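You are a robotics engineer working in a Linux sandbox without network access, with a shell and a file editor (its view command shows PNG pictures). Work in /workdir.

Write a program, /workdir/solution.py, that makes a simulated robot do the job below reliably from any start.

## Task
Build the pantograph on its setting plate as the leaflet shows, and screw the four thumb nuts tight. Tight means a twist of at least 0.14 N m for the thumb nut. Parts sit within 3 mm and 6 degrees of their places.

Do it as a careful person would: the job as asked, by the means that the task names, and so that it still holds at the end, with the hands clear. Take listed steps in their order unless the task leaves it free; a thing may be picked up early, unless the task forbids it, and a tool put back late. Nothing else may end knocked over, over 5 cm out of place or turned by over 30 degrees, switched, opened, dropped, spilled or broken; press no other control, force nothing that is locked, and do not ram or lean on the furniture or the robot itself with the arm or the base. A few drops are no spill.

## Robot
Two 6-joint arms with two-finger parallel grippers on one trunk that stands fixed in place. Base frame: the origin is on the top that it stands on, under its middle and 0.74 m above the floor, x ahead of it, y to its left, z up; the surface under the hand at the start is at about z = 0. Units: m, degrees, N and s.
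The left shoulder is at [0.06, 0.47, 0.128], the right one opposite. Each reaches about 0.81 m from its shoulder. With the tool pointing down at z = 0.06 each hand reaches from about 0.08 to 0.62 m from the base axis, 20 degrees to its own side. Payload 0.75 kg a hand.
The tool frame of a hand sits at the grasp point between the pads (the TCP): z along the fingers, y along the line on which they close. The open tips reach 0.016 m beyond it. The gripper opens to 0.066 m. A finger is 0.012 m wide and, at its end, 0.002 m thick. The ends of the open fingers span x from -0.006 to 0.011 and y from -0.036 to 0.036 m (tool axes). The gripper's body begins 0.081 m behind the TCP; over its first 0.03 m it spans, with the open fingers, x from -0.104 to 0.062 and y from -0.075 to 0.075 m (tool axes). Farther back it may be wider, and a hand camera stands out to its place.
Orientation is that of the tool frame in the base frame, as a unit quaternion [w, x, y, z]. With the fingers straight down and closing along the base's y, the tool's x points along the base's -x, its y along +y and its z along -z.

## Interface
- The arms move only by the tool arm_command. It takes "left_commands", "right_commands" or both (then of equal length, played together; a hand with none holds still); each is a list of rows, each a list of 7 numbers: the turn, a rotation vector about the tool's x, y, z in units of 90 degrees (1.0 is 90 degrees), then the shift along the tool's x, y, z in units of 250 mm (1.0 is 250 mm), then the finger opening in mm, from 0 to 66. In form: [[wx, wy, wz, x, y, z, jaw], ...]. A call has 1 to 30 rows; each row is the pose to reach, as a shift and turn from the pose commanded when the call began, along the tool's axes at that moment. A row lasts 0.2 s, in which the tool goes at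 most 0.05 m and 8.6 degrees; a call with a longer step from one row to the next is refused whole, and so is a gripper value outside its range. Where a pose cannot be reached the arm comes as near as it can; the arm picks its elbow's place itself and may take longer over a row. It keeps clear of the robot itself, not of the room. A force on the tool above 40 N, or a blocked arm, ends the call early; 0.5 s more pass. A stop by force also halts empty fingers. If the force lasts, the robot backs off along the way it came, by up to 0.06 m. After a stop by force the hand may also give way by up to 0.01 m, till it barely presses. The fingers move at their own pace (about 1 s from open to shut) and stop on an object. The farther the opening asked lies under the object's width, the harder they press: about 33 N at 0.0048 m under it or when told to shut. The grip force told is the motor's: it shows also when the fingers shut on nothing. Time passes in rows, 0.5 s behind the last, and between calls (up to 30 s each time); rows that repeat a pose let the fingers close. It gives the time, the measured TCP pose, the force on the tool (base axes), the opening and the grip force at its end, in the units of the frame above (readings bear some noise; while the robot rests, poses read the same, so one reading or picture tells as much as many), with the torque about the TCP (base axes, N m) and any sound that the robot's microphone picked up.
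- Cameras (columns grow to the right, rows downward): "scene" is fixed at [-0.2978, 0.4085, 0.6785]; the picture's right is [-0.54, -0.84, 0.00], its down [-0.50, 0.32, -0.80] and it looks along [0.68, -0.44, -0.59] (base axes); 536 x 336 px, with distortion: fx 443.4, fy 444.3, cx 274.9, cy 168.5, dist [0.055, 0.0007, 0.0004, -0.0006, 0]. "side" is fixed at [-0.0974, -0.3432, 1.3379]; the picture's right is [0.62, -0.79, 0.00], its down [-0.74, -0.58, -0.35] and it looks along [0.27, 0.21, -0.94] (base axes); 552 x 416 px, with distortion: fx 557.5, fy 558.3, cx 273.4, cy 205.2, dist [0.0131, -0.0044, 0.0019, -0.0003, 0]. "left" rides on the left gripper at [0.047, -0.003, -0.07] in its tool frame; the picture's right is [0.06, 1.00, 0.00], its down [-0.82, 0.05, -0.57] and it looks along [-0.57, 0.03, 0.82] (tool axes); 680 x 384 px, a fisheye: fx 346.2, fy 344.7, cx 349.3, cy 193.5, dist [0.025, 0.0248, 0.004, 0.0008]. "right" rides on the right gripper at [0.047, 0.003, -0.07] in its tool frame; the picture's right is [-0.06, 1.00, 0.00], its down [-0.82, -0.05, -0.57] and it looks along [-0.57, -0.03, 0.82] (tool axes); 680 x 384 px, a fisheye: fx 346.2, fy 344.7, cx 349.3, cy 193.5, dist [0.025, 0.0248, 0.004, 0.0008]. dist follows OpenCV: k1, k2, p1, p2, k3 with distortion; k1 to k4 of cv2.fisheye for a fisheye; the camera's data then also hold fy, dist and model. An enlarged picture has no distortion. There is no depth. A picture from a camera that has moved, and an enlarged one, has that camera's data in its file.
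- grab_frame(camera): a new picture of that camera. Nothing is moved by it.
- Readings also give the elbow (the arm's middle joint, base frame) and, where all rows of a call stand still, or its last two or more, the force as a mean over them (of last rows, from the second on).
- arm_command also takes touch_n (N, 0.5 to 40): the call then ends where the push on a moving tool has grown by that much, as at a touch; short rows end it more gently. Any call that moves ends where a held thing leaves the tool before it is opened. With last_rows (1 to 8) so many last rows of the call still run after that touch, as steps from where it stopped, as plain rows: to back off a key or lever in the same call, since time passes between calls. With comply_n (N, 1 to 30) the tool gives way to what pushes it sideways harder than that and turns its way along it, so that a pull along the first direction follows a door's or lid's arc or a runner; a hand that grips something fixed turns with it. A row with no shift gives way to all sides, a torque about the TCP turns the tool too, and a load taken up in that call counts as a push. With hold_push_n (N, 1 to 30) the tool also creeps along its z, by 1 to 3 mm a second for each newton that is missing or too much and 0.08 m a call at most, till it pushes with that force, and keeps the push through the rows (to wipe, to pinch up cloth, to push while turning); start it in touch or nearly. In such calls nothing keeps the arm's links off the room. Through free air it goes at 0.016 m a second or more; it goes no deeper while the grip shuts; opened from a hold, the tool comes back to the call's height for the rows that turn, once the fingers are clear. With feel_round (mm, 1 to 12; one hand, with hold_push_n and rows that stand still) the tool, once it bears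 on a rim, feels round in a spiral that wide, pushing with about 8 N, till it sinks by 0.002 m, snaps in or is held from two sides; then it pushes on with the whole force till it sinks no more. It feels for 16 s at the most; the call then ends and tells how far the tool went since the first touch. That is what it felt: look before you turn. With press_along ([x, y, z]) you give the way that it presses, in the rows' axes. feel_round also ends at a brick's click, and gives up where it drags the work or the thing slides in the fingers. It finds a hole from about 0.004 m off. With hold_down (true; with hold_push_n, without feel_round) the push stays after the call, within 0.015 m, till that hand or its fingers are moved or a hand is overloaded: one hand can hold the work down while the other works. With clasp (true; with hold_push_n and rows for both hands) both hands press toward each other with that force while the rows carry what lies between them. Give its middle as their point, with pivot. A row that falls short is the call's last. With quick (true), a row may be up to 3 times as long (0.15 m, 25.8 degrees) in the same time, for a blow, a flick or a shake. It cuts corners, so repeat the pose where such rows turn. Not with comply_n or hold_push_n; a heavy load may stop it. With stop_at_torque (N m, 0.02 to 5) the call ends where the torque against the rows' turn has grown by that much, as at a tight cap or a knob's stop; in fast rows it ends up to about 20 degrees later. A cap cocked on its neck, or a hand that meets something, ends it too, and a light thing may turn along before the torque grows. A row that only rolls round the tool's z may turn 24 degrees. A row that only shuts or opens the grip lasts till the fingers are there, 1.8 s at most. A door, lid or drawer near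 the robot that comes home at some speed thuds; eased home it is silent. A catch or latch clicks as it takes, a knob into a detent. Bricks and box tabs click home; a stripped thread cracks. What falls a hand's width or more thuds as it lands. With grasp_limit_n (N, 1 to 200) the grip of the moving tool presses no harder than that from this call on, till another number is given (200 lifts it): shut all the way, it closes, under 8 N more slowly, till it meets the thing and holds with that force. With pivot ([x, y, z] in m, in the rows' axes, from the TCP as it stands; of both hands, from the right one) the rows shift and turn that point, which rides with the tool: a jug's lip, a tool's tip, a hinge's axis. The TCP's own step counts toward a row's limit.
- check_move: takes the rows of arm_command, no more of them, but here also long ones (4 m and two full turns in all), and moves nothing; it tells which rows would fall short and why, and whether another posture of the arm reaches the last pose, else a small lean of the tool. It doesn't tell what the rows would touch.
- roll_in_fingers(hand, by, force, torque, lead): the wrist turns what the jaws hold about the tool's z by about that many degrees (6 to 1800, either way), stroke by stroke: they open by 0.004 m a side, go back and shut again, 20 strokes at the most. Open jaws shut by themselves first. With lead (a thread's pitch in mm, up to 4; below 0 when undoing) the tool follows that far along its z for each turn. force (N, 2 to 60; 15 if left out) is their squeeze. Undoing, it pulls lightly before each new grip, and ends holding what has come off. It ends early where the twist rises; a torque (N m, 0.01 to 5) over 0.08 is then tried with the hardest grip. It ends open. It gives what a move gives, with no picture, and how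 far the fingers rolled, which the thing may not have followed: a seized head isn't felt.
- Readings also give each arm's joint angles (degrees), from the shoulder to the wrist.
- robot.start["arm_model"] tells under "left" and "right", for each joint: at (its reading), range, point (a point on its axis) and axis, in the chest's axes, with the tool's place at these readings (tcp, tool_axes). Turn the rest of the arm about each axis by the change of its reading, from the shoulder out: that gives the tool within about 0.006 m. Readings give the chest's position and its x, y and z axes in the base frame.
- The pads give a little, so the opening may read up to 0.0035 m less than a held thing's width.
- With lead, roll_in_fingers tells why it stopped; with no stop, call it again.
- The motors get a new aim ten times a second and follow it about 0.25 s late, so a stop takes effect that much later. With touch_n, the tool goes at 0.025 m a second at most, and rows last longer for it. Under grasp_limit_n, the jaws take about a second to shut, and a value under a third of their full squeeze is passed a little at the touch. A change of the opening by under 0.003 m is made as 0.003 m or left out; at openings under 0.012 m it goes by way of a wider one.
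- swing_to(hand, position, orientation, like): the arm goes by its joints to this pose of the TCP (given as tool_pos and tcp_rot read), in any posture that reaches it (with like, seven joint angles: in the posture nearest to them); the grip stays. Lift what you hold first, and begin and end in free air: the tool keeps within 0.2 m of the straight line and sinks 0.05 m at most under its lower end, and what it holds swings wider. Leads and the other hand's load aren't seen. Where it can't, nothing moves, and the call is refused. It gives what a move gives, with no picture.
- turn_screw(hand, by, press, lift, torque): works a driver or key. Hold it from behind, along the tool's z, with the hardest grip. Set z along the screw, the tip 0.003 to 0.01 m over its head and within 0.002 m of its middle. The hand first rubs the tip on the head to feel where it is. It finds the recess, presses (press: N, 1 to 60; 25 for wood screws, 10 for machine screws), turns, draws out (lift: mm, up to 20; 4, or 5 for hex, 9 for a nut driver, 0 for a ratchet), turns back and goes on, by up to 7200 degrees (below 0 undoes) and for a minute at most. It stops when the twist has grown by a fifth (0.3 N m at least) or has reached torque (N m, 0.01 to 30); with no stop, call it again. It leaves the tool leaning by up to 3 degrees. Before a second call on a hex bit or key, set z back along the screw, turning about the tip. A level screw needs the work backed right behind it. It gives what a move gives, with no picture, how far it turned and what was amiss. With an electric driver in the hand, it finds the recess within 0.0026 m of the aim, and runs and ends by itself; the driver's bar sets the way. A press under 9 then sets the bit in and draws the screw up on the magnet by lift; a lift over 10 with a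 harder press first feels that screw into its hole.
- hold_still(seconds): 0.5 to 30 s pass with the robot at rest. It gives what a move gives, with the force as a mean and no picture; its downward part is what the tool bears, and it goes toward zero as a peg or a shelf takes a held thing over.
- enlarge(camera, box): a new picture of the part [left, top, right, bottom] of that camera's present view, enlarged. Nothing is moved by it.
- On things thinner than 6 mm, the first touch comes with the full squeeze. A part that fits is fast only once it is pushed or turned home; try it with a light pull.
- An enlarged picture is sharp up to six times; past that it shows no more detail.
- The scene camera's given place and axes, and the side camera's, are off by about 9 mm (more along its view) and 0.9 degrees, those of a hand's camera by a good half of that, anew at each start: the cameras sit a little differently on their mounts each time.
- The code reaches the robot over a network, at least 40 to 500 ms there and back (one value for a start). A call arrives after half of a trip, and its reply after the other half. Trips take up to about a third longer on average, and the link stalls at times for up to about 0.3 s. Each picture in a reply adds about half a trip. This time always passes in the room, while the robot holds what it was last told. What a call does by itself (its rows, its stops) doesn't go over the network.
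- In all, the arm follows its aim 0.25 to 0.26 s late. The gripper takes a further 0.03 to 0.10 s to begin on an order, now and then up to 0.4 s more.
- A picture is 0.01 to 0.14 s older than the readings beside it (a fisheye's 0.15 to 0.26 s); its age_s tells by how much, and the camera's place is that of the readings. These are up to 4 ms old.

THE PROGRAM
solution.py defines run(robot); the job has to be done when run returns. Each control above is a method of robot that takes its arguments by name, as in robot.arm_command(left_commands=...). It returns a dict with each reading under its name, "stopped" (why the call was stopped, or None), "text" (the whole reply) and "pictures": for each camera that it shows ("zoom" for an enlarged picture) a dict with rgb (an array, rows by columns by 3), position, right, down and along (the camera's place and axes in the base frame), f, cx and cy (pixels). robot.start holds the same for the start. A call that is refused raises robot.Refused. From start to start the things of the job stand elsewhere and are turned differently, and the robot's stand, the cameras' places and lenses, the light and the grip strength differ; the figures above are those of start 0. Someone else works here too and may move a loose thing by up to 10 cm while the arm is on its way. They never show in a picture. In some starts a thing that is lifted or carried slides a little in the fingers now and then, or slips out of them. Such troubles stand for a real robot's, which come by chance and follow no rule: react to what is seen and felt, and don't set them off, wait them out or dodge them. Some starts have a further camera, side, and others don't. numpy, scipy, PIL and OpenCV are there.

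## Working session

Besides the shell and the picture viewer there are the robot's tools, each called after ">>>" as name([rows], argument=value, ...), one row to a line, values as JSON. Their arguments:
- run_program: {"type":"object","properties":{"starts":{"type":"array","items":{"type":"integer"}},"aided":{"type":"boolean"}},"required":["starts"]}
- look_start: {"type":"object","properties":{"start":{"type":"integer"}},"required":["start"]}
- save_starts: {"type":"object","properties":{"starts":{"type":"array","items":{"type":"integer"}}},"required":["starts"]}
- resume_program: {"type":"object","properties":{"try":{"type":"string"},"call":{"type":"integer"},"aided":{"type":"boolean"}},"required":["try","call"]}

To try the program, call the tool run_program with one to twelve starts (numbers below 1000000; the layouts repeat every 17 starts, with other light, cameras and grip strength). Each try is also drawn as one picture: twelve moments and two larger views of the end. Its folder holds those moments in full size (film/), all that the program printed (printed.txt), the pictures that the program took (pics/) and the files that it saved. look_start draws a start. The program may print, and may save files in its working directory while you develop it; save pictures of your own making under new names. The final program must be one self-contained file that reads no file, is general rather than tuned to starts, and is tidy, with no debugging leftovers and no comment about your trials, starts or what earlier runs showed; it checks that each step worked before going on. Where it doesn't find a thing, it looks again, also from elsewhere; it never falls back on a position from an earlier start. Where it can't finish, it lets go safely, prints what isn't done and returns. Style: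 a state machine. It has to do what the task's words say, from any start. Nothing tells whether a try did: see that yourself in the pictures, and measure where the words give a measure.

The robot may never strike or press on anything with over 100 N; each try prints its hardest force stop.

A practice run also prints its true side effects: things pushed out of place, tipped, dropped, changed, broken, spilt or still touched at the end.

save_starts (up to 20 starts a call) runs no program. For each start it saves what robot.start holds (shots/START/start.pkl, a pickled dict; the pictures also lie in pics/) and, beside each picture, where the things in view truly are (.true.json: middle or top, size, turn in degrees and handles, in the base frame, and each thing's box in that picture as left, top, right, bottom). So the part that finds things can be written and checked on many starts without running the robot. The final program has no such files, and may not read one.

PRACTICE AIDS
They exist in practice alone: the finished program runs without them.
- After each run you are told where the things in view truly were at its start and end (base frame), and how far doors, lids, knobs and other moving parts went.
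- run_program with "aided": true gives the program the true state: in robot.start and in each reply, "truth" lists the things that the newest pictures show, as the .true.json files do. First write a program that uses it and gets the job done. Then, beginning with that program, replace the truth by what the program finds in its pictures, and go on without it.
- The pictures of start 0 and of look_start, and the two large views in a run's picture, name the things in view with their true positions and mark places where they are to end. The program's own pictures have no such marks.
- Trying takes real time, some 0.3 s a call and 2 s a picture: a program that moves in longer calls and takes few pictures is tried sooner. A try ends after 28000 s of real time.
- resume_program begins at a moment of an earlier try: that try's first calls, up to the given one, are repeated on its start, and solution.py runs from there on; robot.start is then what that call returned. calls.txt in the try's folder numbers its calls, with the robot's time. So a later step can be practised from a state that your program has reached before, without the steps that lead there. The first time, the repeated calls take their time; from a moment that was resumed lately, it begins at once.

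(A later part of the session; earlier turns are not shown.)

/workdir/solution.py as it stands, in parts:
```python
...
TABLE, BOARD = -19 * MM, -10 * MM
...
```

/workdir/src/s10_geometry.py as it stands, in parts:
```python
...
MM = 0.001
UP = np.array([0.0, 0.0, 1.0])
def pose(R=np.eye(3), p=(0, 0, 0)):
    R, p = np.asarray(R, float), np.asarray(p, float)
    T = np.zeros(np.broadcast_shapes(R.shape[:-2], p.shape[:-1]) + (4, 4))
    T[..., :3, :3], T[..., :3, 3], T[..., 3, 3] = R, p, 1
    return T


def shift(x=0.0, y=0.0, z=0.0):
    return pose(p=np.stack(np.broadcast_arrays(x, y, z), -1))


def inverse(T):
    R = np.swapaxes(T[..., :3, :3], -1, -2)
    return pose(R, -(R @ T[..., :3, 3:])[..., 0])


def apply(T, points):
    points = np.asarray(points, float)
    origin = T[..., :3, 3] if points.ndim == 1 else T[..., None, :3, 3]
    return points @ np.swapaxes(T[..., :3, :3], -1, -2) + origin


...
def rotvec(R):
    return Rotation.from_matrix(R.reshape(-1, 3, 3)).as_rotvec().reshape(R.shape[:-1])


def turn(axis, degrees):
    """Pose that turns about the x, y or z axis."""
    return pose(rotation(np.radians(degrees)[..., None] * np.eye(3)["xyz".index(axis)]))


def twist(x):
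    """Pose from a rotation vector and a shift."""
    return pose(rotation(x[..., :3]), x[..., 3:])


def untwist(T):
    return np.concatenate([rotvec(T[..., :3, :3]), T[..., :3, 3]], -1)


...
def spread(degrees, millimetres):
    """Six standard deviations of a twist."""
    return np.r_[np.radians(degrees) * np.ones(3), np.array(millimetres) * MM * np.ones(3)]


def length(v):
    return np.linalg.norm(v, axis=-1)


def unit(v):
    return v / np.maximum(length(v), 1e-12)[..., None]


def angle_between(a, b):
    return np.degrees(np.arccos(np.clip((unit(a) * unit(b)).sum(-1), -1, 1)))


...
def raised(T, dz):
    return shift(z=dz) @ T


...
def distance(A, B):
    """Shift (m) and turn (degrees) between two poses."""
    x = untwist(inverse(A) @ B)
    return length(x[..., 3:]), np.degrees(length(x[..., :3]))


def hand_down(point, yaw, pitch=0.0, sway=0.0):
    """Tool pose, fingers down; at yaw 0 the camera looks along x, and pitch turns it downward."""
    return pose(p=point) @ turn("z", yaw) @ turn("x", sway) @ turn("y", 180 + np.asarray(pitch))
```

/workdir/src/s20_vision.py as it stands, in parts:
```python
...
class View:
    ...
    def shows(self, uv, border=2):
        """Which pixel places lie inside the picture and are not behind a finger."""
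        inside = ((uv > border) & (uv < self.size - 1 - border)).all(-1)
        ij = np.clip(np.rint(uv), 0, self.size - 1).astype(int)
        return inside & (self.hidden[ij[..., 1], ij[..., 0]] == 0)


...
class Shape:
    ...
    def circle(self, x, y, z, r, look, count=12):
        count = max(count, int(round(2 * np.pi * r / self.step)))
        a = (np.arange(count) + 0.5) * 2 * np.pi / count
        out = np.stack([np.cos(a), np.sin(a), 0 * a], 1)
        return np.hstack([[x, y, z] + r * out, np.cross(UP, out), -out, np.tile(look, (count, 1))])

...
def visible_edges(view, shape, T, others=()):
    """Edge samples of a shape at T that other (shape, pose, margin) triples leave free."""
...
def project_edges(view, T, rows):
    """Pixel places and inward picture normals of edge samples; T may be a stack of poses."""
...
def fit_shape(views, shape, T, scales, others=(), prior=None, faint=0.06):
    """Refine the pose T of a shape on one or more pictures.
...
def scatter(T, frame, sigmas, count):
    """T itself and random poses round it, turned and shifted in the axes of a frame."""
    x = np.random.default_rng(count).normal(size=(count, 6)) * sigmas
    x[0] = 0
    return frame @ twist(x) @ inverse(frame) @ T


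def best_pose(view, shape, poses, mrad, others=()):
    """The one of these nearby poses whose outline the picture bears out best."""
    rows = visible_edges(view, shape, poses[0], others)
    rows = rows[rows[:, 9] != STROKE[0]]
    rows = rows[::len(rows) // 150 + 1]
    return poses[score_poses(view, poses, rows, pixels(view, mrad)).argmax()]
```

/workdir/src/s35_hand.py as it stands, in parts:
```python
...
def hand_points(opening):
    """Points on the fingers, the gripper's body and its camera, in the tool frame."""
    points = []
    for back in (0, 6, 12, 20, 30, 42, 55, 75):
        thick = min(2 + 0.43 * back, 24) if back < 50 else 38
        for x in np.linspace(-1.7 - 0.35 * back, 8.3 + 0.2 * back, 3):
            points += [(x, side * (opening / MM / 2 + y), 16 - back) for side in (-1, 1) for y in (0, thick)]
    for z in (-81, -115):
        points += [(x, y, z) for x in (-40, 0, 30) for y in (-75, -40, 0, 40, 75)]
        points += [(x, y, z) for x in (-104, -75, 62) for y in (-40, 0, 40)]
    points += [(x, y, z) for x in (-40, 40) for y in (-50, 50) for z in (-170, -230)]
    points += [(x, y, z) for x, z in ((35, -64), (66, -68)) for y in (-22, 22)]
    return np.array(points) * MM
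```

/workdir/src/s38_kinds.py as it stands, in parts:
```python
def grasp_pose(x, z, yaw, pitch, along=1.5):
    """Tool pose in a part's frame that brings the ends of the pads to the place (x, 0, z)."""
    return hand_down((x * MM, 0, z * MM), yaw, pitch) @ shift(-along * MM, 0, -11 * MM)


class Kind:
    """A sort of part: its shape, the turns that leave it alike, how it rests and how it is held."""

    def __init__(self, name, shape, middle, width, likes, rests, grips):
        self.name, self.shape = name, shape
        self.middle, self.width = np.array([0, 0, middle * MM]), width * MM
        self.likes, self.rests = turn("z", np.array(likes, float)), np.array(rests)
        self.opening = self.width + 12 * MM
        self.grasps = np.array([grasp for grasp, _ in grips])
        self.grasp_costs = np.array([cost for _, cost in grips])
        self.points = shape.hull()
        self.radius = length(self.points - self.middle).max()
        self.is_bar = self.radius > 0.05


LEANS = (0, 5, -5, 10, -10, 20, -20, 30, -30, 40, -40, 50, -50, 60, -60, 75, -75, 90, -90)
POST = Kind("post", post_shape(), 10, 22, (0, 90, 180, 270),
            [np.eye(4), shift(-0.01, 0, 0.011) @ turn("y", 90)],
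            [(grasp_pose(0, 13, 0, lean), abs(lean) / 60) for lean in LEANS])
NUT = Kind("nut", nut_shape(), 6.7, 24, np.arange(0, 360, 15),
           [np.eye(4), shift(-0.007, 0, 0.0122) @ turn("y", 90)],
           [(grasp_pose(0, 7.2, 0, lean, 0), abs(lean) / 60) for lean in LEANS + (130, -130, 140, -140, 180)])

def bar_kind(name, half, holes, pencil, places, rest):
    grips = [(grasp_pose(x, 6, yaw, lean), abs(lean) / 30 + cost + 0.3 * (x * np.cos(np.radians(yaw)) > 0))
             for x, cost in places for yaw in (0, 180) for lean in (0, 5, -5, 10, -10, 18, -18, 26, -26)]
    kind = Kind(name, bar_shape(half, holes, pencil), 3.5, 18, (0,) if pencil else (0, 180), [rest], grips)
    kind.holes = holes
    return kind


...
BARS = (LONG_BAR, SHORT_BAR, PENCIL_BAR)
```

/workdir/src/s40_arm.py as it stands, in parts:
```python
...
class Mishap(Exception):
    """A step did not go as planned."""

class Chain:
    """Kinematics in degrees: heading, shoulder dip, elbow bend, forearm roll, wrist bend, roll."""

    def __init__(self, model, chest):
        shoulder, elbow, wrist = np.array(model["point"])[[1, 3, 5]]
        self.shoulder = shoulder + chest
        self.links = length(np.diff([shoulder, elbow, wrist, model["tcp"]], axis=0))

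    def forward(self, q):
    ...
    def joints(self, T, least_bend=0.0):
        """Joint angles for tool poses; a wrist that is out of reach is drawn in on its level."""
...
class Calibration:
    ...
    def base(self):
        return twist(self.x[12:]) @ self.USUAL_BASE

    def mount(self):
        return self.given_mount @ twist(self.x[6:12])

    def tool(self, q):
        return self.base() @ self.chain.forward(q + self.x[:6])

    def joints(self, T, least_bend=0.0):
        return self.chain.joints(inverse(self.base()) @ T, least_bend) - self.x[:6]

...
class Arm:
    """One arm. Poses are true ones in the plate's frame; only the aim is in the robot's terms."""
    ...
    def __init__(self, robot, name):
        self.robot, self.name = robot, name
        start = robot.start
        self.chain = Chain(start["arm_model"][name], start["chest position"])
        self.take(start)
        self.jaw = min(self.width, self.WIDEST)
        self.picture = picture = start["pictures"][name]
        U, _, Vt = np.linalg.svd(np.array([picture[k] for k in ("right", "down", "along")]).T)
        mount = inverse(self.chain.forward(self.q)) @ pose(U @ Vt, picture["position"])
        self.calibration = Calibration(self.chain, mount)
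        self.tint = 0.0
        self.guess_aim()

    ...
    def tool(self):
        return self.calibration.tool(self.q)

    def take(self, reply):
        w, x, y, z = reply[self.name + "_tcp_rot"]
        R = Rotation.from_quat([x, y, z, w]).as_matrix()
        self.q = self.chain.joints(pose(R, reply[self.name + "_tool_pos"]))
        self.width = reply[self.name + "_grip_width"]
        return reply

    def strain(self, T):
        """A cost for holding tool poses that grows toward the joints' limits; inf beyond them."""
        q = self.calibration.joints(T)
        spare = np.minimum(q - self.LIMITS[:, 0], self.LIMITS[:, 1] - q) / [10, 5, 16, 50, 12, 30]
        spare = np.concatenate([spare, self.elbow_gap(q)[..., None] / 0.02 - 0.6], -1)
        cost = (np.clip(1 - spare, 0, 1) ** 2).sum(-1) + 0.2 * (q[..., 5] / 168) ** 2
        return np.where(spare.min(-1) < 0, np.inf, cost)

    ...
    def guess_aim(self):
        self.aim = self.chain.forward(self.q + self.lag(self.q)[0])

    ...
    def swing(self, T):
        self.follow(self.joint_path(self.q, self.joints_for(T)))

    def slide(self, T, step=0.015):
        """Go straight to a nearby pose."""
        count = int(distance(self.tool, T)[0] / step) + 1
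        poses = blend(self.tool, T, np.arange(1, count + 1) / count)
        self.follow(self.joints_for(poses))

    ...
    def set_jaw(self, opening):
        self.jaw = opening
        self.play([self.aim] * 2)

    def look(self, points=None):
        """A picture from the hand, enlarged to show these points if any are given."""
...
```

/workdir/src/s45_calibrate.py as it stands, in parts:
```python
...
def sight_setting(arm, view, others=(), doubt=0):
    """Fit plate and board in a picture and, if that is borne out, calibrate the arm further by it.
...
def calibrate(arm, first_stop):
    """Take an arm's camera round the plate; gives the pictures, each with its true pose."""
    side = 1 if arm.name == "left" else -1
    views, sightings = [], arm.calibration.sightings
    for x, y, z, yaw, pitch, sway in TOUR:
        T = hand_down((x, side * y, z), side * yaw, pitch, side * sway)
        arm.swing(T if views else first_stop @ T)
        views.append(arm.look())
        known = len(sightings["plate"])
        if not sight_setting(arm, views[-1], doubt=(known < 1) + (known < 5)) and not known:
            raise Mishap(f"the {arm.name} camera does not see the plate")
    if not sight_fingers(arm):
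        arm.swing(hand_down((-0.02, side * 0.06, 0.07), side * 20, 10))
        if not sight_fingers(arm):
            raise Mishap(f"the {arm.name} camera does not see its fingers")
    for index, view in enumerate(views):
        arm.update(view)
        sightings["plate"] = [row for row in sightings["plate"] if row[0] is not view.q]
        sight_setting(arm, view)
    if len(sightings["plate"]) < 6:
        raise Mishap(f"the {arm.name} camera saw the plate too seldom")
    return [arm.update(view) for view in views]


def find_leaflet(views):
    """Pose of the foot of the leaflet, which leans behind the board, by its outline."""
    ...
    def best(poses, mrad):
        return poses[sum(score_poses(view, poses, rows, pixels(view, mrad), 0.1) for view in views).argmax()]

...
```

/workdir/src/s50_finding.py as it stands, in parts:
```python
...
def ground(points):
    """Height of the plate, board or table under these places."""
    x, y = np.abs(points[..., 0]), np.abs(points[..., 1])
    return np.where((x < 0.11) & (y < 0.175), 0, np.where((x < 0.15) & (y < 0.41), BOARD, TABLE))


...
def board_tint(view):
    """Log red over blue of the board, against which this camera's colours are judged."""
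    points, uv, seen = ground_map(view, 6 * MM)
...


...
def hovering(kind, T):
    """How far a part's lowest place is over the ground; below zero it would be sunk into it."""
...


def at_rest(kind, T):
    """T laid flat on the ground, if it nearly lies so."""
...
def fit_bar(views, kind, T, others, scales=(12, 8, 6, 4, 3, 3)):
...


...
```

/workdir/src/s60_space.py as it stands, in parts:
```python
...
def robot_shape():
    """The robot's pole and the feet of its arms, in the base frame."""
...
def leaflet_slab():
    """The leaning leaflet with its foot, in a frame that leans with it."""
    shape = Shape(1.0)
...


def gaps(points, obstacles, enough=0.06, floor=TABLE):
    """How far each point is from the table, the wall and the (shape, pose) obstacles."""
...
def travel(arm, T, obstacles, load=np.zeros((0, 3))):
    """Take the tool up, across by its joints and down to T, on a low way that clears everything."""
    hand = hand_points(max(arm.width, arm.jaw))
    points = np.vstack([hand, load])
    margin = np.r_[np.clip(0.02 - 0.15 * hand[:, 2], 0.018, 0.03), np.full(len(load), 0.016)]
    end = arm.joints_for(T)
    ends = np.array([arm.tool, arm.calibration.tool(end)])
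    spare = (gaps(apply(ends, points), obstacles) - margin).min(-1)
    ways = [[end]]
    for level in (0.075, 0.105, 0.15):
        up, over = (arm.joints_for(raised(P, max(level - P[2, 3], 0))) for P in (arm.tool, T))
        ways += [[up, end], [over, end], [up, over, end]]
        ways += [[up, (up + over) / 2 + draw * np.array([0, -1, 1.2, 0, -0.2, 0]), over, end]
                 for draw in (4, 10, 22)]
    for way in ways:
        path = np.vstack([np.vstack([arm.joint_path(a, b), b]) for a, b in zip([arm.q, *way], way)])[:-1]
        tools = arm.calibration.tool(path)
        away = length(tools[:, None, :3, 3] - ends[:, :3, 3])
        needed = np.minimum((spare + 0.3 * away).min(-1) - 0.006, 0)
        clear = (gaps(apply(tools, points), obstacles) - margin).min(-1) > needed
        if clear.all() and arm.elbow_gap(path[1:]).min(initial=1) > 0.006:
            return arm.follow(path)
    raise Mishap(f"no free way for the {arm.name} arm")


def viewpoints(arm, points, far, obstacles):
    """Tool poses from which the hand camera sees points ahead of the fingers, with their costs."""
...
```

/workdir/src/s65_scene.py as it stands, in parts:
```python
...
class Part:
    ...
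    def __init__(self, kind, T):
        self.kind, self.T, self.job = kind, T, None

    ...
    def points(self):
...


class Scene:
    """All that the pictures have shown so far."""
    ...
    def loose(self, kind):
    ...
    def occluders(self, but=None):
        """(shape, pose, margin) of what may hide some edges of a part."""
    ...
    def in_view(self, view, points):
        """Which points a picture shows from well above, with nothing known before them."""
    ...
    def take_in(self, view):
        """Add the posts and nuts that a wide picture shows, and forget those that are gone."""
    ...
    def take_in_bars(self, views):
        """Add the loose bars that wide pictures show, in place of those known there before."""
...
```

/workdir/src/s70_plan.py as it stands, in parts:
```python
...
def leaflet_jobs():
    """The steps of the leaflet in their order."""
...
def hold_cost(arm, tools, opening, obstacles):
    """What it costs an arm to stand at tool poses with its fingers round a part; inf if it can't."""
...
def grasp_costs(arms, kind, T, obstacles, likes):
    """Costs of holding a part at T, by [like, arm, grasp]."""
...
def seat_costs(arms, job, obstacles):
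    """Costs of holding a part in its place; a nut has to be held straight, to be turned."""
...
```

```bash
cd /workdir; python3 - <<'EOF'
s=open('src/s38_kinds.py').read()
a=s.index('def grasp_pose'); b=s.index('class Kind')
s='''def grasp_pose(x, z, yaw, lean, rise):
    """Tool pose in a part's frame with the ends of the pads at (x, 0, z); higher if it leans."""
    z += rise * abs(np.sin(np.radians(2 * lean)))
    return hand_down((x * MM, 0, z * MM), yaw, lean) @ shift(z=-11 * MM)


'''+s[b:]
s=s.replace("grasp_pose(0, 13, 0, lean)","grasp_pose(0, 13, 0, lean, 2.5)")
s=s.replace("[(grasp_pose(0, 7.2, 0, lean, 0), abs(lean) / 60) for lean in LEANS + (130, -130, 140, -140, 180)])",
"[(grasp_pose(0, 7.2, 0, lean, 4), abs(lean) / 60) for lean in LEANS]\n           + [(grasp_pose(0, 4, 0, lean, -4), 1) for lean in (130, -130, 140, -140, 180)])")
s=s.replace('''    grips = [(grasp_pose(x, 6, yaw, lean), abs(lean) / 30 + cost + 0.3 * (x * np.cos(np.radians(yaw)) > 0))
             for x, cost in places for yaw in (0, 180) for lean in (0, 5, -5, 10, -10, 18, -18, 26, -26)]
''','''    holds = [(4, lean, abs(lean) / 30) for lean in (0, 5, -5, 10, -10, 18, -18, 26, -26)]
    holds += [(6.2, lean, 0.5 + abs(lean) / 30) for lean in (0, 8, -8)]
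    grips = [(grasp_pose(x, z, yaw, lean, 4), cost + more + 0.3 * (x * np.cos(np.radians(yaw)) > 0))
             for x, cost in places for yaw in (0, 180) for z, lean, more in holds]
''')
open('src/s38_kinds.py','w').write(s)
s=open('src/s35_hand.py').read()
s=s.replace("np.linspace(-1.7 - 0.35 * back, 8.3 + 0.2 * back, 3)","np.linspace(min(-1.7 - 0.35 * back, -6), 8.3 + 0.2 * back, 3)")
open('src/s35_hand.py','w').write(s)
s=open('src/s65_scene.py').read()
s=s.replace("self.kind, self.T, self.job = kind, T, None","self.kind, self.T = kind, T\n        self.job, self.failures = None, 0")
open('src/s65_scene.py','w').write(s)
EOF
cat > src/s75_skills.py <<'EOF'
# ---------------------------------------------------------------- looking and handling

def ball(middle, radius):
    return middle + radius * np.vstack([np.eye(3), -np.eye(3)])


def backed_off(tool, far):
    """The tool drawn back as steeply upward as the plane of its pads allows."""
    across = tool[:3, 1]
    return pose(p=far * unit(UP - across * (UP @ across))) @ tool


def park(arm, scene):
    side = 1 if arm.name == "left" else -1
    rest = arm.chain.joints(hand_down((0.30, side * 0.50, 0.25), 0))
    if np.abs(rest - arm.q).max() > 5:
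        arm.jaw = arm.WIDEST
        travel(arm, arm.calibration.tool(rest), scene.obstacles())


def look_from(arm, scene, points, far, earlier=()):
    """Bring the camera to see these points, if it can from another side than earlier pictures."""
    tools, cost = viewpoints(arm, points, far, scene.obstacles())
    sight = (tools @ arm.calibration.mount())[:, :3, 3] - points.mean(0)
    for view in earlier:
        cost += np.maximum(35 - angle_between(sight, view.pose[:3, 3] - points.mean(0)), 0) / 8
    arm.jaw = arm.WIDEST
    for index in np.argsort(cost)[:6]:
        try:
            return travel(arm, tools[index], scene.obstacles())
        except NoWay:
            continue
    raise NoWay(f"the {arm.name} camera cannot get a view")


def picture_of(arm, part):
    """A wide picture of a bar, or an enlarged one of a small part."""
    return arm.look(None if part.kind.is_bar else ball(part.middle, part.kind.radius + 0.008))


def refit(views, part, scene, frame, sigmas):
    """Fit a part that can only have moved a little, in the axes of a frame, from its known pose."""
    shape, others = part.kind.shape, scene.occluders(part)
    prior = (part.T, inverse(part.T) @ frame, sigmas)
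    starts = [part.T, best_pose(views[0], shape, scatter(part.T, frame, sigmas, 1500), 8, others)]
    fits = [fit_shape(views, shape, T, (10, 8, 6, 4, 3, 3), others, prior) for T in starts]
    return max(fits, key=lambda fit: fit.merit)


def sideways(arm, T):
    return length((T - arm.tool)[:2, 3])


def close_in(arm, T):
    """Come down to T in shrinking steps that mend the arm's sideways error on the way."""
    arm.slide(backed_off(T, 10 * MM))
    for height in (6, 3, 1, 0, 0, 0, 0):
        goal = backed_off(T, height * MM)
        above = arm.tool[2, 3] - goal[2, 3]
        if height == 0 and above < 0.7 * MM and sideways(arm, T) < 0.5 * MM:
            break
        arm.nudge(raised(goal, min(above, 0)))


def sink(arm, T):
    """Lower what is held to T, or till it bears on something; gives how far short that is."""
    push = 0.0
    while push < 4 * MM and arm.tool[2, 3] > T[2, 3] + 0.2 * MM:
        height = arm.tool[2, 3]
        step = np.clip(height - T[2, 3], 1 * MM, 2.5 * MM)
        arm.nudge(raised(T, height - step - T[2, 3]))
        push = max(push + step - (height - arm.tool[2, 3]), 0)
    return arm.tool[2, 3] - T[2, 3]
EOF
cat > src/s90_main.py <<'EOF'
# ---------------------------------------------------------------- the state machine

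class Builder:
    """Builds the pantograph. Each state is a method that returns the next state."""

    def __init__(self, robot):
        self.arms = [Arm(robot, name) for name in ("left", "right")]
        self.scene, self.jobs = Scene(), leaflet_jobs()
        self.arm, self.job, self.part, self.leg = self.arms[0], None, None, None
        self.grip = None  # the tool's pose in the frame of the part that it holds
        self.mishaps = 0

    def run(self, state):
        while state:
            state = self.step(state)

    def step(self, state):
        try:
            return state()
        except Mishap as mishap:
            print(f"{state.__name__}: {mishap}")
            self.mishaps += 1
            return self.recover if self.mishaps < 4 else None

    def use(self, arm):
        if arm is not self.arm:
            park(self.arm, self.scene)
            self.arm = arm
        return arm

    def arm_to_see(self, points, far):
        costs = [viewpoints(arm, points, far, self.scene.obstacles())[1].min(initial=np.inf)
                 + (arm is not self.arm) for arm in self.arms]
        return self.arms[np.argmin(costs)] if np.isfinite(min(costs)) else None

    def find_plate(self):
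        for arm in self.arms:
            arm.swing(arm.calibration.base() @ hand_down((0.30, arm.side * 0.50, 0.25), 0))
        views = []
        for arm in self.arms[::-1]:
            tour = calibrate(arm, np.eye(4))
            arm.tint = board_tint(tour[0])
            views += tour[:4]
            if arm is not self.arm:
                park(arm, self.scene)
        self.scene.fixtures += [(robot_shape(), self.arm.calibration.base()),
                                (leaflet_slab(), find_leaflet(views) @ turn("y", 27))]
        return self.survey

    def survey(self):
        self.sweep(BARS, (0, 0.3, RAILS), 0.15)
        self.sweep((POST, NUT), (-0.06, -0.3, BOARD), 0.3)
        return self.choose

    def lacking(self, kinds):
        return [kind for kind in kinds if sum(part.kind is kind for part in self.scene.parts)
                < sum(job.kind is kind for job in self.jobs)]

    def sweep(self, kinds, focus, reach):
        """Look over the table, outward from a place, till no part of these kinds is missing."""
        x, y = (a.ravel() for a in np.meshgrid(np.arange(-0.36, 0.22, 0.03), np.arange(-0.57, 0.58, 0.03)))
        cells = np.stack([x, y, ground(np.stack([x, y], -1))], -1)
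        cells = cells[(length(cells - focus) < reach) & (gaps(cells, self.scene.fixtures[1:], floor=-1) > 0.01)]
        cells, views = cells[np.argsort(length(cells - focus))], []
        while len(cells) and self.lacking(kinds):
            patch, cells = cells[length(cells - cells[0]) < 0.14], cells[1:]
            arm = self.arm_to_see(patch, 0.27)
            try:
                look_from(self.use(arm or self.arm), self.scene, patch, 0.27)
            except NoWay:
                continue
            views.append(self.arm.look())
            sight_setting(self.arm, views[-1], self.scene.occluders()[1:])
            if kinds[0].is_bar:
                self.scene.take_in_bars(views[-3:])
            else:
                self.scene.take_in(views[-1])
            cells = cells[~self.scene.in_view(views[-1], cells)]

    def choose(self):
        """Take up the first step that is not done, with the handiest part for it."""
        job = next((job for job in self.jobs if not job.part), None)
        if not job:
            return self.retire
        if job is not self.job:
            self.job, self.part = job, None
        if self.part not in self.scene.loose(job.kind):
            if not self.scene.loose(job.kind):
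                return self.search
            self.part = min(self.scene.loose(job.kind), key=self.effort)
        return self.inspect

    def effort(self, part):
        obstacles = self.scene.obstacles(part)
        costs = grasp_costs(self.arms, part.kind, part.T, obstacles, part.kind.likes).min(0)
        direct = (costs + seat_costs(self.arms, self.job, obstacles).min(0)).min()
        return min(direct, 5 + costs.min(), 12) + 4 * part.failures + length(part.middle - self.job.seat[:3, 3])

    def search(self):
        self.sweep((self.job.kind,), self.part.middle if self.part else (0, 0, 0), 1.0)
        if not self.scene.loose(self.job.kind):
            raise Mishap(f"no {self.job.kind.name} to be seen")
        return self.choose

    def inspect(self):
        """Find the chosen part's pose from two sides and plan its way."""
        part, scene, views = self.part, self.scene, []
        fars = (0.24, 0.22) if part.kind.is_bar else (0.19, 0.15)
        arm = self.use(self.arm_to_see(part.points, fars[0]) or self.arm)
        for far in fars:
            look_from(arm, scene, part.points, far, views)
            if not views and not part.kind.is_bar:
                scene.take_in(arm.look())
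                if part not in scene.parts:
                    return self.search
            views.append(arm.look(None if part.kind.is_bar else ball(part.middle, 0.035)))
        if part.kind.is_bar:
            fit = fit_bar(views, part.kind, part.T, scene.occluders(part))
        else:
            fit = locate(views, part.kind, part.middle, scene.occluders(part))
        if fit.support < 0.55:
            scene.parts.remove(part)
            return self.search
        part.T = at_rest(part.kind, fit.T)
        self.leg = plan(self.arms, part, self.job, scene.obstacles(part))
        return self.pick

    def pick(self):
        part, leg = self.part, self.leg
        arm, kind = self.use(leg.arm), part.kind
        arm.jaw = kind.opening
        travel(arm, backed_off(part.T @ leg.like @ leg.grasp, 0.04), self.scene.obstacles())
        fit = refit([picture_of(arm, part)], part, self.scene, pose(p=part.middle),
                    spread((0.3, 0.3, 0.5 if kind.is_bar else 3), (2, 2, 0.2)))
        if fit.support < 0.5:
            raise Mishap(f"the {kind.name} is no longer where it was")
        part.T = fit.T
        close_in(arm, part.T @ leg.like @ leg.grasp)
        arm.set_jaw(0)
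        if not -4 * MM < arm.width - kind.width < 2 * MM:
            raise Mishap(f"the fingers did not close on the {kind.name}")
        self.grip = inverse(part.T @ leg.like) @ arm.tool
        self.grip = leg.grasp @ twist(untwist(inverse(leg.grasp) @ self.grip) * (0, 1, 0, 1, 0, 1))
        arm.slide(backed_off(arm.tool, 0.03))
        return self.carry

    def goal(self):
        """The tool pose that brings the held part to the end of its leg."""
        kind = self.part.kind
        tools = self.leg.goal @ kind.likes @ self.grip
        cost = hold_cost(self.arm, tools, kind.opening, self.scene.obstacles(self.part))
        cost = np.minimum(cost, 8 + self.arm.strain(tools))
        if not np.isfinite(cost.min()):
            raise Mishap(f"the {kind.name} cannot be put there as it is held")
        return tools[(cost + length(self.arm.calibration.joints(tools) - self.arm.q) / 300).argmin()]

    def sight_grip(self):
        """See how the part sits in the fingers now; gives how far it has slid."""
        arm, part = self.arm, self.part
        part.T = arm.tool @ inverse(self.grip)
        sigmas = spread((0.3, 2, 0.3), (2, 0.3, 1)) if part.kind.is_bar else spread((0.7, 6, 0.7), (2, 0.3, 2))
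        fit = refit([picture_of(arm, part)], part, self.scene, arm.tool @ shift(z=0.011), sigmas)
        if fit.support < 0.5 or arm.width < part.kind.width - 5 * MM:
            raise Mishap(f"the {part.kind.name} is not in the fingers as it should be")
        slid = length(apply(fit.T, part.kind.points) - part.points).max()
        part.T, self.grip = fit.T, inverse(fit.T) @ arm.tool
        return slid

    def carry(self):
        depth = self.job.depth if self.leg.final else 0
        load = apply(inverse(self.grip), self.part.kind.points)
        travel(self.arm, raised(self.goal(), depth + 0.025), self.scene.obstacles(self.part), load)
        self.sight_grip()
        return self.seat if self.leg.final else self.set_down

    def set_down(self):
        self.arm.slide(raised(self.goal(), 5 * MM))
        sink(self.arm, raised(self.goal(), -0.5 * MM))
        self.let_go()
        return self.choose

    def let_go(self):
        arm, part = self.arm, self.part
        part.T, self.grip = arm.tool @ inverse(self.grip), None
        arm.guess_aim()
        arm.set_jaw(part.kind.opening)
        arm.slide(backed_off(arm.tool, 0.04))

    def seat(self):
        arm, job = self.arm, self.job
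        for x, y in ((0, 0), (0, 0), (1.5, 0), (-1.5, 0), (0, 1.5), (0, -1.5)):
            goal = shift(x * MM, y * MM) @ self.goal()
            close_in(arm, raised(goal, job.depth + 2 * MM))
            if job.kind is NUT:
                return self.screw_on
            if sink(arm, goal) < 2 * MM:
                self.let_go()
                return self.verify
            arm.slide(raised(goal, job.depth + 0.02))
            self.sight_grip()
        raise Mishap(f"the {job.name} does not go into its place")

    def verify(self):
        """Look at the part that was let go in its place."""
        part, job, views = self.part, self.job, []
        seats = job.seat @ part.kind.likes
        part.T = seat = seats[distance(seats, part.T)[1].argmin()]
        for far in (0.22, 0.22) if part.kind.is_bar else (0.15, 0.15):
            look_from(self.arm, self.scene, part.points, far, views)
            views.append(picture_of(self.arm, part))
        fit = refit(views, part, self.scene, seat, spread(3, 2))
        part.T = fit.T
        far, turned = distance(seat, fit.T)
        if fit.support < 0.55 or far > 2 * MM or turned > 4:
            raise Mishap(f"the {job.name} does not sit in its place")
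        job.part, part.job = part, job.name
        return self.choose

    def screw_on(self):
        return None

    def recover(self):
        if self.grip is not None:
            return None
        self.arm.set_jaw(self.part.kind.opening)
        self.arm.slide(backed_off(self.arm.tool, 0.03))
        return self.choose

    def retire(self):
        park(self.arm, self.scene)


def run(robot):
    builder = Builder(robot)
    builder.run(builder.find_plate)
EOF
python3 - <<'EOF'
def sub(f,a,b,n=1):
    s=open(f).read(); assert a in s,(f,a); open(f,'w').write(s.replace(a,b,n))
sub('/workdir/src/s40_arm.py','''class Chain:''','''class NoWay(Mishap):
    """A move was not begun, for want of room or reach."""


class Chain:''')
sub('/workdir/src/s40_arm.py','''        self.robot, self.name = robot, name
''','''        self.robot, self.name, self.side = robot, name, 1 if name == "left" else -1
''')
sub('/workdir/src/s60_space.py','raise Mishap(f"no free way','raise NoWay(f"no free way')
sub('/workdir/src/s75_skills.py','''    side = 1 if arm.name == "left" else -1
    rest = arm.chain.joints(hand_down((0.30, side * 0.50, 0.25), 0))''','''    rest = arm.chain.joints(hand_down((0.30, arm.side * 0.50, 0.25), 0))''')
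sub('/workdir/src/s45_calibrate.py','''    side = 1 if arm.name == "left" else -1
    views, sightings = [], arm.calibration.sightings''','''    side, views, sightings = arm.side, [], arm.calibration.sightings''')
EOF
cat > dev/h.py <<'EOF'
# ---- development harness: logging, overlays, state snapshots for resume_program
import pickle, time, glob, io, os, json
np.set_printoptions(precision=2, suppress=True, linewidth=200)
class DEV:
    t = 0.0; calls = 0; n = 0; stop = None; state = ''; last = None; fine = True; pics = True; cpu = time.process_time()
def log(*a): print('[%5.0f #%d]' % (DEV.t, DEV.calls), *a, flush=True)
class Proxy:
    def __init__(s, real): s.real = real; s.start = real.start; s.Refused = real.Refused
    def __getattr__(s, n):
        def f(**k):
            r = getattr(s.real, n)(**k); DEV.calls += 1; DEV.t = r.get('time_s', DEV.t); DEV.last = r; return r
        return f
def _names():
    return {id(v): k for k, v in globals().items() if isinstance(v, (type, Kind, Shape))}
def snapshot(b, state):
    names = _names()
    class P(pickle.Pickler):
        def persistent_id(s, o):
            if isinstance(o, Proxy): return 'robot'
            if isinstance(o, type) and o.__name__ in globals() and globals()[o.__name__] is o and o.__module__ == Arm.__module__: return o.__name__
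            if isinstance(o, (Kind, Shape)): return names.get(id(o))
    with open('state_%04d_%s.pkl' % (DEV.calls, state), 'wb') as f:
        pickle.dump((DEV.t, DEV.calls, state, [a.q for a in b.arms]), f); P(f).dump(b)
def restore(robot):
    t = robot.start['time_s']; qs = [Arm.__new__(Arm) for _ in 'lr']; best = None
    for a, n in zip(qs, ('left', 'right')): a.name = n
    for f in glob.glob('/workdir/runs/*/state_*.pkl') + glob.glob('/workdir/runs/*/*/state_*.pkl'):
        h = pickle.load(open(f, 'rb'))
        if abs(h[0] - t) < 0.06:
            class U(pickle.Unpickler):
                def persistent_load(s, p): return robot if p == 'robot' else globals()[p]
            fh = open(f, 'rb'); pickle.load(fh); b = U(fh).load(); e = 0
            for a in b.arms: q = a.q; a.take(robot.start); e += np.abs(a.q - q).max()
            key = (round(e, 1), -os.path.getmtime(f))
            if best is None or key < best[0]: best = (key, b, h, f)
    DEV.t, DEV.calls = best[2][:2]; log('restored', best[3], 'joint diff', best[0][0])
    return best[1], best[2][2]
def overlay(views, shape, T, others, tag):
    if not DEV.pics: return
    ims = []
    for v in views:
        im = (255 * (v.rgb[:, :, ::-1] / 255.) ** .7).astype(np.uint8).copy()
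        rows = visible_edges(v, shape, T, others); uv, _ = project_edges(v, T, rows)
        for p, ok in zip(uv, v.shows(uv)):
            if ok: cv2.circle(im, tuple(int(round(a * 16)) for a in p), 12 if v.fisheye else 22, (0, 255, 0), -1, cv2.LINE_AA, 4)
        ims.append(cv2.resize(im, None, fx=480 / im.shape[0], fy=480 / im.shape[0], interpolation=cv2.INTER_AREA))
    cv2.imwrite('o%04d_%s_%s.jpg' % (DEV.calls, DEV.state, tag), np.hstack(ims))
def show(T): return '%s %s' % (T[:3, 3] * 1e3, np.degrees(rotvec(T[:3, :3])))
def keep(views, **k):
    if DEV.pics: pickle.dump(dict(views=[{**v.__dict__, 'blurred': {}, 'hidden': np.packbits(v.hidden), 'rgb': cv2.imencode('.png', v.rgb)[1]} for v in views], **k), open('v%04d_%s.pkl' % (DEV.calls, DEV.state), 'wb'))
def parts_of(scene): return [(p.kind.name, p.T, p.job) for p in scene.parts]
_refit, _locate, _nudge, _plan, _step, _fit_bar, _sink, _close_in = refit, locate, Arm.nudge, plan, Builder.step, fit_bar, sink, close_in
def refit(views, part, scene, frame, sigmas, *a, **k):
    f = _refit(views, part, scene, frame, sigmas, *a, **k); d = untwist(inverse(frame) @ f.T @ inverse(part.T) @ frame)
    log('  refit', part.kind.name, 'sup %.2f n %d' % (f.support, f.count), 'moved', d[3:] * 1e3, np.degrees(d[:3]))
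    keep(views, kind=part.kind.name, T=part.T, frame=frame, sigmas=sigmas, parts=parts_of(scene), fit=f.T)
    overlay(views, part.kind.shape, f.T, scene.occluders(part), 'refit'); return f
def locate(views, kind, point, others):
    f = _locate(views, kind, point, others)
    log('  locate', kind.name, 'sup %.2f n %d' % (f.support, f.count), 'at', apply(f.T, kind.middle) * 1e3, 'tilt %.1f gap %.1f' % (angle_between(f.T[:3, 2], UP), hovering(kind, f.T) * 1e3))
    keep(views, kind=kind.name, point=point, parts=parts_of(DEV.b.scene), fit=f.T)
    overlay(views, kind.shape, f.T, others, 'locate'); return f
def nudge(arm, T, *a, **k):
    _nudge(arm, T, *a, **k); DEV.trace.append('%.1f,%.1f,%.1f' % tuple((arm.tool[:3, 3] - DEV.goal[:3, 3]) * 1e3))
DEV.trace = []; DEV.goal = np.eye(4)
def traced(f):
    def g(arm, T, *a, **k):
        DEV.goal = T; DEV.trace = []; r = f(arm, T, *a, **k)
        log('  ' + f.__name__, ' '.join(DEV.trace), 'rot', np.degrees(rotvec(arm.tool[:3, :3] @ T[:3, :3].T)), 'F', DEV.last[arm.name + '_contact_force']); return r
    return g
Arm.nudge = nudge; sink = traced(_sink); close_in = traced(_close_in)
def plan(arms, part, job, obstacles):
    l = _plan(arms, part, job, obstacles); t = part.T @ l.like @ l.grasp
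    log('  plan', job.name, l.arm.name, 'part', show(part.T), 'lean %.0f' % angle_between(t[:3, 2], -UP), 'FINAL' if l.final else 'to ' + show(l.goal)); return l
def step(b, state):
    DEV.state = state.__name__; DEV.b = b
    if DEV.calls: snapshot(b, DEV.state)
    if DEV.stop and DEV.stop(b, DEV.state): log('dev stop'); return None
    log(DEV.state, b.job.name if b.job else '', b.arm.name, 'w %.1f' % (b.arm.width * 1e3)); r = _step(b, state)
    if DEV.state in ('survey', 'search'):
        for p in b.scene.parts: log('    ', p.kind.name, p.middle * 1e3, 'tilt %.0f' % angle_between(p.T[:3, 2], UP), p.job or '')
    return r
Builder.step = step
def run(robot):
    robot = Proxy(robot)
    if robot.start['time_s'] > 0: b, state = restore(robot)
    else: b, state = Builder(robot), 'find_plate'
    b.run(getattr(b, getattr(DEV, 'first', state)))
    log('end; cpu %.0f' % (time.process_time() - DEV.cpu))
EOF
cat > dev/x.py <<'EOF'
DEV.stop = lambda b, s: b.job and b.job.kind is not POST
EOF
./build.sh src/s90_main.py dev/h.py dev/x.py; cd dev; python3 p1.py 3 13 | grep -v "lean 0->0 c0.0 0"
```

```text
layout 3 [-336.86   30.67  -21.  ]
  post B         tilt   0 | r lean 5->5 c0.0 0.0s
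  pencil bar     tilt   0 | l lean 18->22 c0.2 at -250,-120 t4 | r lean 4->0 c0.0 2.2s
  nut C          tilt 180 | r lean 40->50 c0.3 at -116,-216 t90 | r lean 50->40 c0.0 at -130,-180 t0 | r lean 0->0 c0.0 2.6s
  nut B          tilt  24 | r lean 20->5 c0.0 0.1s
  nut A          tilt   0 | r lean 5->5 c1.0 0.1s
layout 13 [-348.78    5.75  -21.  ]
  post B         tilt  90 | r lean 50->40 c0.6 0.0s
  post A         tilt  28 | r lean 18->10 c0.0 0.0s
  short bar D-C  tilt   0 | l lean 5->5 c0.0 0.0s
  short bar A-D  tilt   0 | l lean 0->0 c0.1 0.0s
  pencil bar     tilt   0 | l lean 10->14 c0.5 at -210,-80 t4 | r lean 4->0 c0.0 2.2s
  nut C          tilt  90 | r lean 21->15 c0.1 at -123,-200 t90 | r lean 50->40 c0.0 at -130,-180 t0 | r lean 0->0 c0.0 2.5s
  nut B          tilt   0 | r lean 0->0 c0.9 0.1s
  nut A          tilt   0 | r lean 5->5 c1.0 0.1s
```

>>> run_program(starts=[7,0])

```text
start 7: the program ran to its end; ended at 1520 s after 874 calls; force stops 0; side effects: none; picture: runs/012_start7/film.png
truly, at the start (base frame, m): long bar middle [0.33, 0.373, 0.035], turned 1.0 degrees; short bar middle [0.332, 0.278, 0.035], turned 1.0 degrees; pencil bar middle [0.319, 0.325, 0.043], turned 1.0 degrees; short bar middle [0.329, 0.421, 0.035], turned 1.0 degrees; joint post middle [0.196, -0.191, 0.028], turned -174.0 degrees; joint post middle [0.327, -0.332, 0.028], turned 170.0 degrees; joint post middle [0.478, -0.335, 0.028], turned 16.0 degrees; joint post middle [0.349, -0.188, 0.028], turned -154.0 degrees; thumb nut middle [0.25, -0.333, 0.015], turned 105.0 degrees; thumb nut middle [0.138, -0.23, 0.006], turned -76.0 degrees; thumb nut middle [0.369, -0.34, 0.015], turned -126.0 degrees; thumb nut middle [0.408, -0.158, 0.015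], turned -178.0 degrees; setting plate middle [0.336, 0.043, 0.026], turned -89.0 degrees; pantograph board middle [0.336, 0.043, 0.016], turned -89.0 degrees; pantograph leaflet middle [0.611, 0.07, 0.133], turned -87.0 degrees
truly, at the end (base frame, m): long bar middle [0.33, 0.373, 0.035], turned 1.0 degrees; short bar middle [0.332, 0.278, 0.035], turned 1.0 degrees; pencil bar middle [0.319, 0.325, 0.043], turned 1.0 degrees; short bar middle [0.329, 0.421, 0.035], turned 1.0 degrees; joint post middle [0.338, -0.032, 0.034], turned -179.0 degrees; joint post middle [0.335, 0.118, 0.034], turned -89.0 degrees; joint post middle [0.478, -0.335, 0.028], turned 16.0 degrees; joint post middle [0.42, 0.044, 0.034], turned -89.0 degrees; thumb nut middle [0.25, -0.333, 0.015], turned 105.0 degrees; thumb nut middle [0.138, -0.23, 0.006], turned -76.0 degrees; thumb nut middle [0.369, -0.34, 0.015], turned -126.0 degrees; thumb nut middle [0.408, -0.158, 0.015], turned -178.0 degrees; pantograph board middle [0.336, 0.043, 0.016], turned -89.0 degrees; setting plate middle [0.336, 0.043, 0.026], turned -89.0 degrees; pantograph leaflet middle [0.611, 0.07, 0.133], turned -87.0 degrees
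.97  4.45] tilt 1 post A
[ 1495 #862]      post [  0.81 -74.34   4.83] tilt 0 post C
[ 1495 #862]      nut [  25.86 -384.24   -6.26] tilt 10 
[ 1495 #862]      nut [ -92.93 -375.15   -5.48] tilt 6 
[ 1495 #862]      nut [  67.28 -203.45   -7.37] tilt 6 
[ 1495 #862]      nut [-202.7  -269.52  -14.56] tilt 31 
[ 1495 #862]      post [ 142.57 -380.51  -11.79] tilt 39 
[ 1495 #862]      post [ 27.55 360.16   1.79] tilt 41 
[ 1495 #862]      post [-43.3  368.71   0.25] tilt 130 
[ 1495 #862]      post [-20.32 363.41  -3.81] tilt 31 
[ 1495 #862]      post [ 57.23 366.72  -1.86] tilt 130 
[ 1495 #862]      post [-58.56 319.02  -0.66] tilt 59 
[ 1495 #862]      post [ 22.81 315.54   5.53] tilt 72 
[ 1495 #862]      post [ 55.29 321.59  -3.42] tilt 77 
[ 1495 #862]      post [-25.72 312.76  -1.93] tilt 132 
[ 1495 #862]      post [ 55.94 263.88  -3.9 ] tilt 124 
[ 1495 #862]      post [-58.16 268.59  -3.38] tilt 131 
[ 1495 #862]      post [ 28.63 267.02   1.01] tilt 87 
[ 1495 #862] choose post D left w 65.7
[ 1495 #862] inspect post D left w 65.7
[ 1507 #868]   locate post sup 0.46 n 296 at [-55.9  254.49   9.88] tilt 116.9 gap 0.3
[ 1507 #868] search post D left w 65.7
[ 1507 #868]      long bar [ -0.11 330.6   12.88] tilt 1 
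[ 1507 #868]      pencil bar [-12.09 282.35  13.14] tilt 1 
[ 1507 #868]      short bar [ -0.13 378.99  12.47] tilt 0 
[ 1507 #868]      post [83.44  0.02  4.43] tilt 1 post B
[ 1507 #868]      post [ 0.71 74.97  4.45] tilt 1 post A
[ 1507 #868]      post [  0.81 -74.34   4.83] tilt 0 post C
[ 1507 #868]      nut [  25.86 -384.24   -6.26] tilt 10 
[ 1507 #868]      nut [ -92.93 -375.15   -5.48] tilt 6 
[ 1507 #868]      nut [  67.28 -203.45   -7.37] tilt 6 
[ 1507 #868]      nut [-202.7  -269.52  -14.56] tilt 31 
[ 1507 #868]      post [ 142.57 -380.51  -11.79] tilt 39 
[ 1507 #868]      post [ 27.55 360.16   1.79] tilt 41 
[ 1507 #868]      post [-43.3  368.71   0.25] tilt 130 
[ 1507 #868]      post [-20.32 363.41  -3.81] tilt 31 
[ 1507 #868]      post [ 57.23 366.72  -1.86] tilt 130 
[ 1507 #868]      post [-58.56 319.02  -0.66] tilt 59 
[ 1507 #868]      post [ 22.81 315.54   5.53] tilt 72 
[ 1507 #868]      post [ 55.29 321.59  -3.42] tilt 77 
[ 1507 #868]      post [ 55.94 263.88  -3.9 ] tilt 124 
[ 1507 #868] choose post D left w 65.7
[ 1507 #868] inspect post D left w 65.7
[ 1520 #874]   locate post sup 0.57 n 210 at [ 53.61 258.6   17.3 ] tilt 120.2 gap 0.4
inspect: no way to take the post to its place
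[ 1520 #874] end; cpu 486

start 0: the program ran to its end; ended at 203 s after 150 calls; force stops 0; side effects: panto post1 is still touched; picture: runs/012_start0/film.png
truly, at the start (base frame, m): long bar middle [0.328, 0.284, 0.035], turned 7.0 degrees; short bar middle [0.339, 0.19, 0.035], turned 7.0 degrees; pencil bar middle [0.321, 0.235, 0.043], turned 7.0 degrees; short bar middle [0.322, 0.332, 0.035], turned 7.0 degrees; joint post middle [0.221, -0.201, 0.024], turned -130.0 degrees; joint post middle [0.497, -0.295, 0.028], turned 8.0 degrees; joint post middle [0.353, -0.448, 0.028], turned 46.0 degrees; joint post middle [0.298, -0.264, 0.028], turned -164.0 degrees; thumb nut middle [0.306, -0.433, 0.015], turned -64.0 degrees; thumb nut middle [0.264, -0.321, 0.015], turned -24.0 degrees; thumb nut middle [0.455, -0.33, 0.015], turned 84.0 degrees; thumb nut middle [0.554, -0.3, 0.011], turned 155.0 degrees; setting plate middle [0.366, -0.044, 0.026], turned -83.0 degrees; pantograph board middle [0.366, -0.044, 0.016], turned -83.0 degrees; pantograph leaflet middle [0.631, -0.028, 0.133], turned -83.0 degrees
truly, at the end (base frame, m): long bar middle [0.328, 0.284, 0.035], turned 7.0 degrees; short bar middle [0.339, 0.19, 0.035], turned 7.0 degrees; pencil bar middle [0.321, 0.235, 0.043], turned 7.0 degrees; short bar middle [0.322, 0.332, 0.035], turned 7.0 degrees; joint post middle [0.221, -0.201, 0.024], turned -130.0 degrees; joint post middle [0.449, -0.037, 0.056], turned 7.0 degrees; joint post middle [0.354, -0.448, 0.028], turned 46.0 degrees; joint post middle [0.298, -0.264, 0.028], turned -164.0 degrees; thumb nut middle [0.306, -0.433, 0.015], turned -64.0 degrees; thumb nut middle [0.264, -0.321,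 0.015], turned -24.0 degrees; thumb nut middle [0.455, -0.33, 0.015], turned 84.0 degrees; thumb nut middle [0.554, -0.3, 0.01], turned 155.0 degrees; setting plate middle [0.367, -0.043, 0.026], turned -83.0 degrees; pantograph board middle [0.366, -0.044, 0.016], turned -83.0 degrees; pantograph leaflet middle [0.631, -0.028, 0.133], turned -83.0 degrees
#68]   refit post sup 0.83 n 155 moved [0.67 0.58 0.12] [ 0.03  0.1  -0.86]
[  140 #73]   close_in 0.5,1.2,5.8 -1.0,0.9,2.3 -2.6,0.0,-2.8 0.1,0.0,-2.9 rot [-0.08  0.09  0.21] F [-1.8, -0.3, 2.0]
[  142 #75] carry post B right w 20.8
[  146 #77]   refit post sup 0.76 n 109 moved [-0.15  0.47 -0.72] [-0.04  0.16  0.34]
[  146 #77] seat post B right w 20.8
[  152 #85]   close_in -0.7,0.2,3.3 -0.7,-0.4,0.4 -0.7,-0.4,0.4 0.5,-0.2,3.7 1.5,0.7,2.6 1.3,-0.3,2.0 1.5,-0.6,2.0 rot [ 0.04 -0.44 -0.09] F [7.5, 6.8, 0.6]
[  154 #87]   sink 0.3,-1.6,10.9 -0.8,0.6,10.6 rot [0.3  0.23 0.14] F [-8.8, -8.6, -1.0]
[  155 #89]   refit post sup 0.81 n 110 moved [-0.03  0.02  0.05] [-0.02  0.    0.09]
[  159 #93]   close_in -0.0,0.3,7.9 1.9,-0.9,6.0 -0.0,-0.4,0.5 rot [ 0.09 -0.1  -0.06] F [3.0, 3.4, 2.9]
[  162 #98]   sink 0.2,-0.0,6.3 0.0,-0.0,5.0 0.3,0.6,3.9 -0.0,0.2,2.4 -0.0,0.2,2.4 rot [ 0.3  -0.34 -0.03] F [7.9, 8.7, 12.1]
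[  164 #100]   refit post sup 0.83 n 109 moved [ 0.01  0.02 -0.01] [-0.02 -0.03  0.  ]
[  169 #106]   close_in 1.3,1.2,10.4 0.7,0.9,3.3 -0.3,-0.8,-0.9 -0.2,-0.8,-1.5 0.2,-0.4,-1.1 rot [-0.09  0.12 -0.31] F [-12.2, -14.0, -1.3]
[  171 #108]   sink 1.2,0.7,6.5 1.4,0.7,6.5 rot [ 0.31 -0.26  0.17] F [-9.2, -10.0, 3.5]
[  172 #110]   refit post sup 0.87 n 109 moved [-0.    0.01  0.03] [-0.   -0.05  0.01]
[  178 #118]   close_in 0.2,-0.7,2.2 -0.2,-0.3,1.9 -0.4,0.1,1.7 -0.0,0.6,7.0 0.6,1.4,4.3 0.5,1.2,3.2 -0.6,-0.3,2.2 rot [-0.11  0.07  0.15] F [-4.1, -6.0, 1.1]
[  182 #123]   sink 0.7,-0.1,9.9 0.0,-0.4,6.2 0.0,1.0,6.1 0.8,-0.5,2.9 0.6,-0.4,2.6 rot [ 0.02 -0.05 -0.18] F [3.3, 3.6, 8.9]
[  183 #125]   refit post sup 0.86 n 110 moved [ 0.02 -0.01 -0.07] [ 0.01  0.01 -0.01]
[  190 #133]   close_in 2.8,2.1,11.7 1.0,-0.4,6.0 0.5,-1.1,3.3 -1.0,-1.0,-2.2 0.2,-0.8,-2.8 0.0,-1.0,-2.9 0.0,-1.0,-2.9 rot [ 0.15  0.29 -0.3 ] F [6.2, 5.9, 11.5]
[  192 #136]   sink 0.1,-1.0,4.7 0.5,-0.4,3.7 1.0,0.1,2.6 rot [-0.13 -0.27  0.04] F [-14.6, -18.1, 6.2]
[  194 #138]   refit post sup 0.84 n 109 moved [-0.04  0.01  0.08] [ 0.02  0.05 -0.06]
[  200 #146]   close_in -0.2,0.5,2.2 -0.2,-0.2,1.1 0.7,-1.4,1.2 0.5,-0.6,3.2 1.3,-0.2,3.4 0.8,0.5,1.4 -0.0,-0.3,-0.7 rot [ 0.07 -0.12  0.11] F [-0.2, -0.1, -3.2]
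[  202 #148]   sink -0.1,-0.1,7.3 -0.7,-0.1,7.6 rot [ 0.09  0.11 -0.01] F [-7.2, -8.9, -1.3]
[  203 #150]   refit post sup 0.81 n 109 moved [-0.03 -0.05  0.05] [ 0.14  0.03 -0.06]
seat: the post B does not go into its place
[  203 #150] recover post B right w 20.8
[  203 #150] end; cpu 19
```

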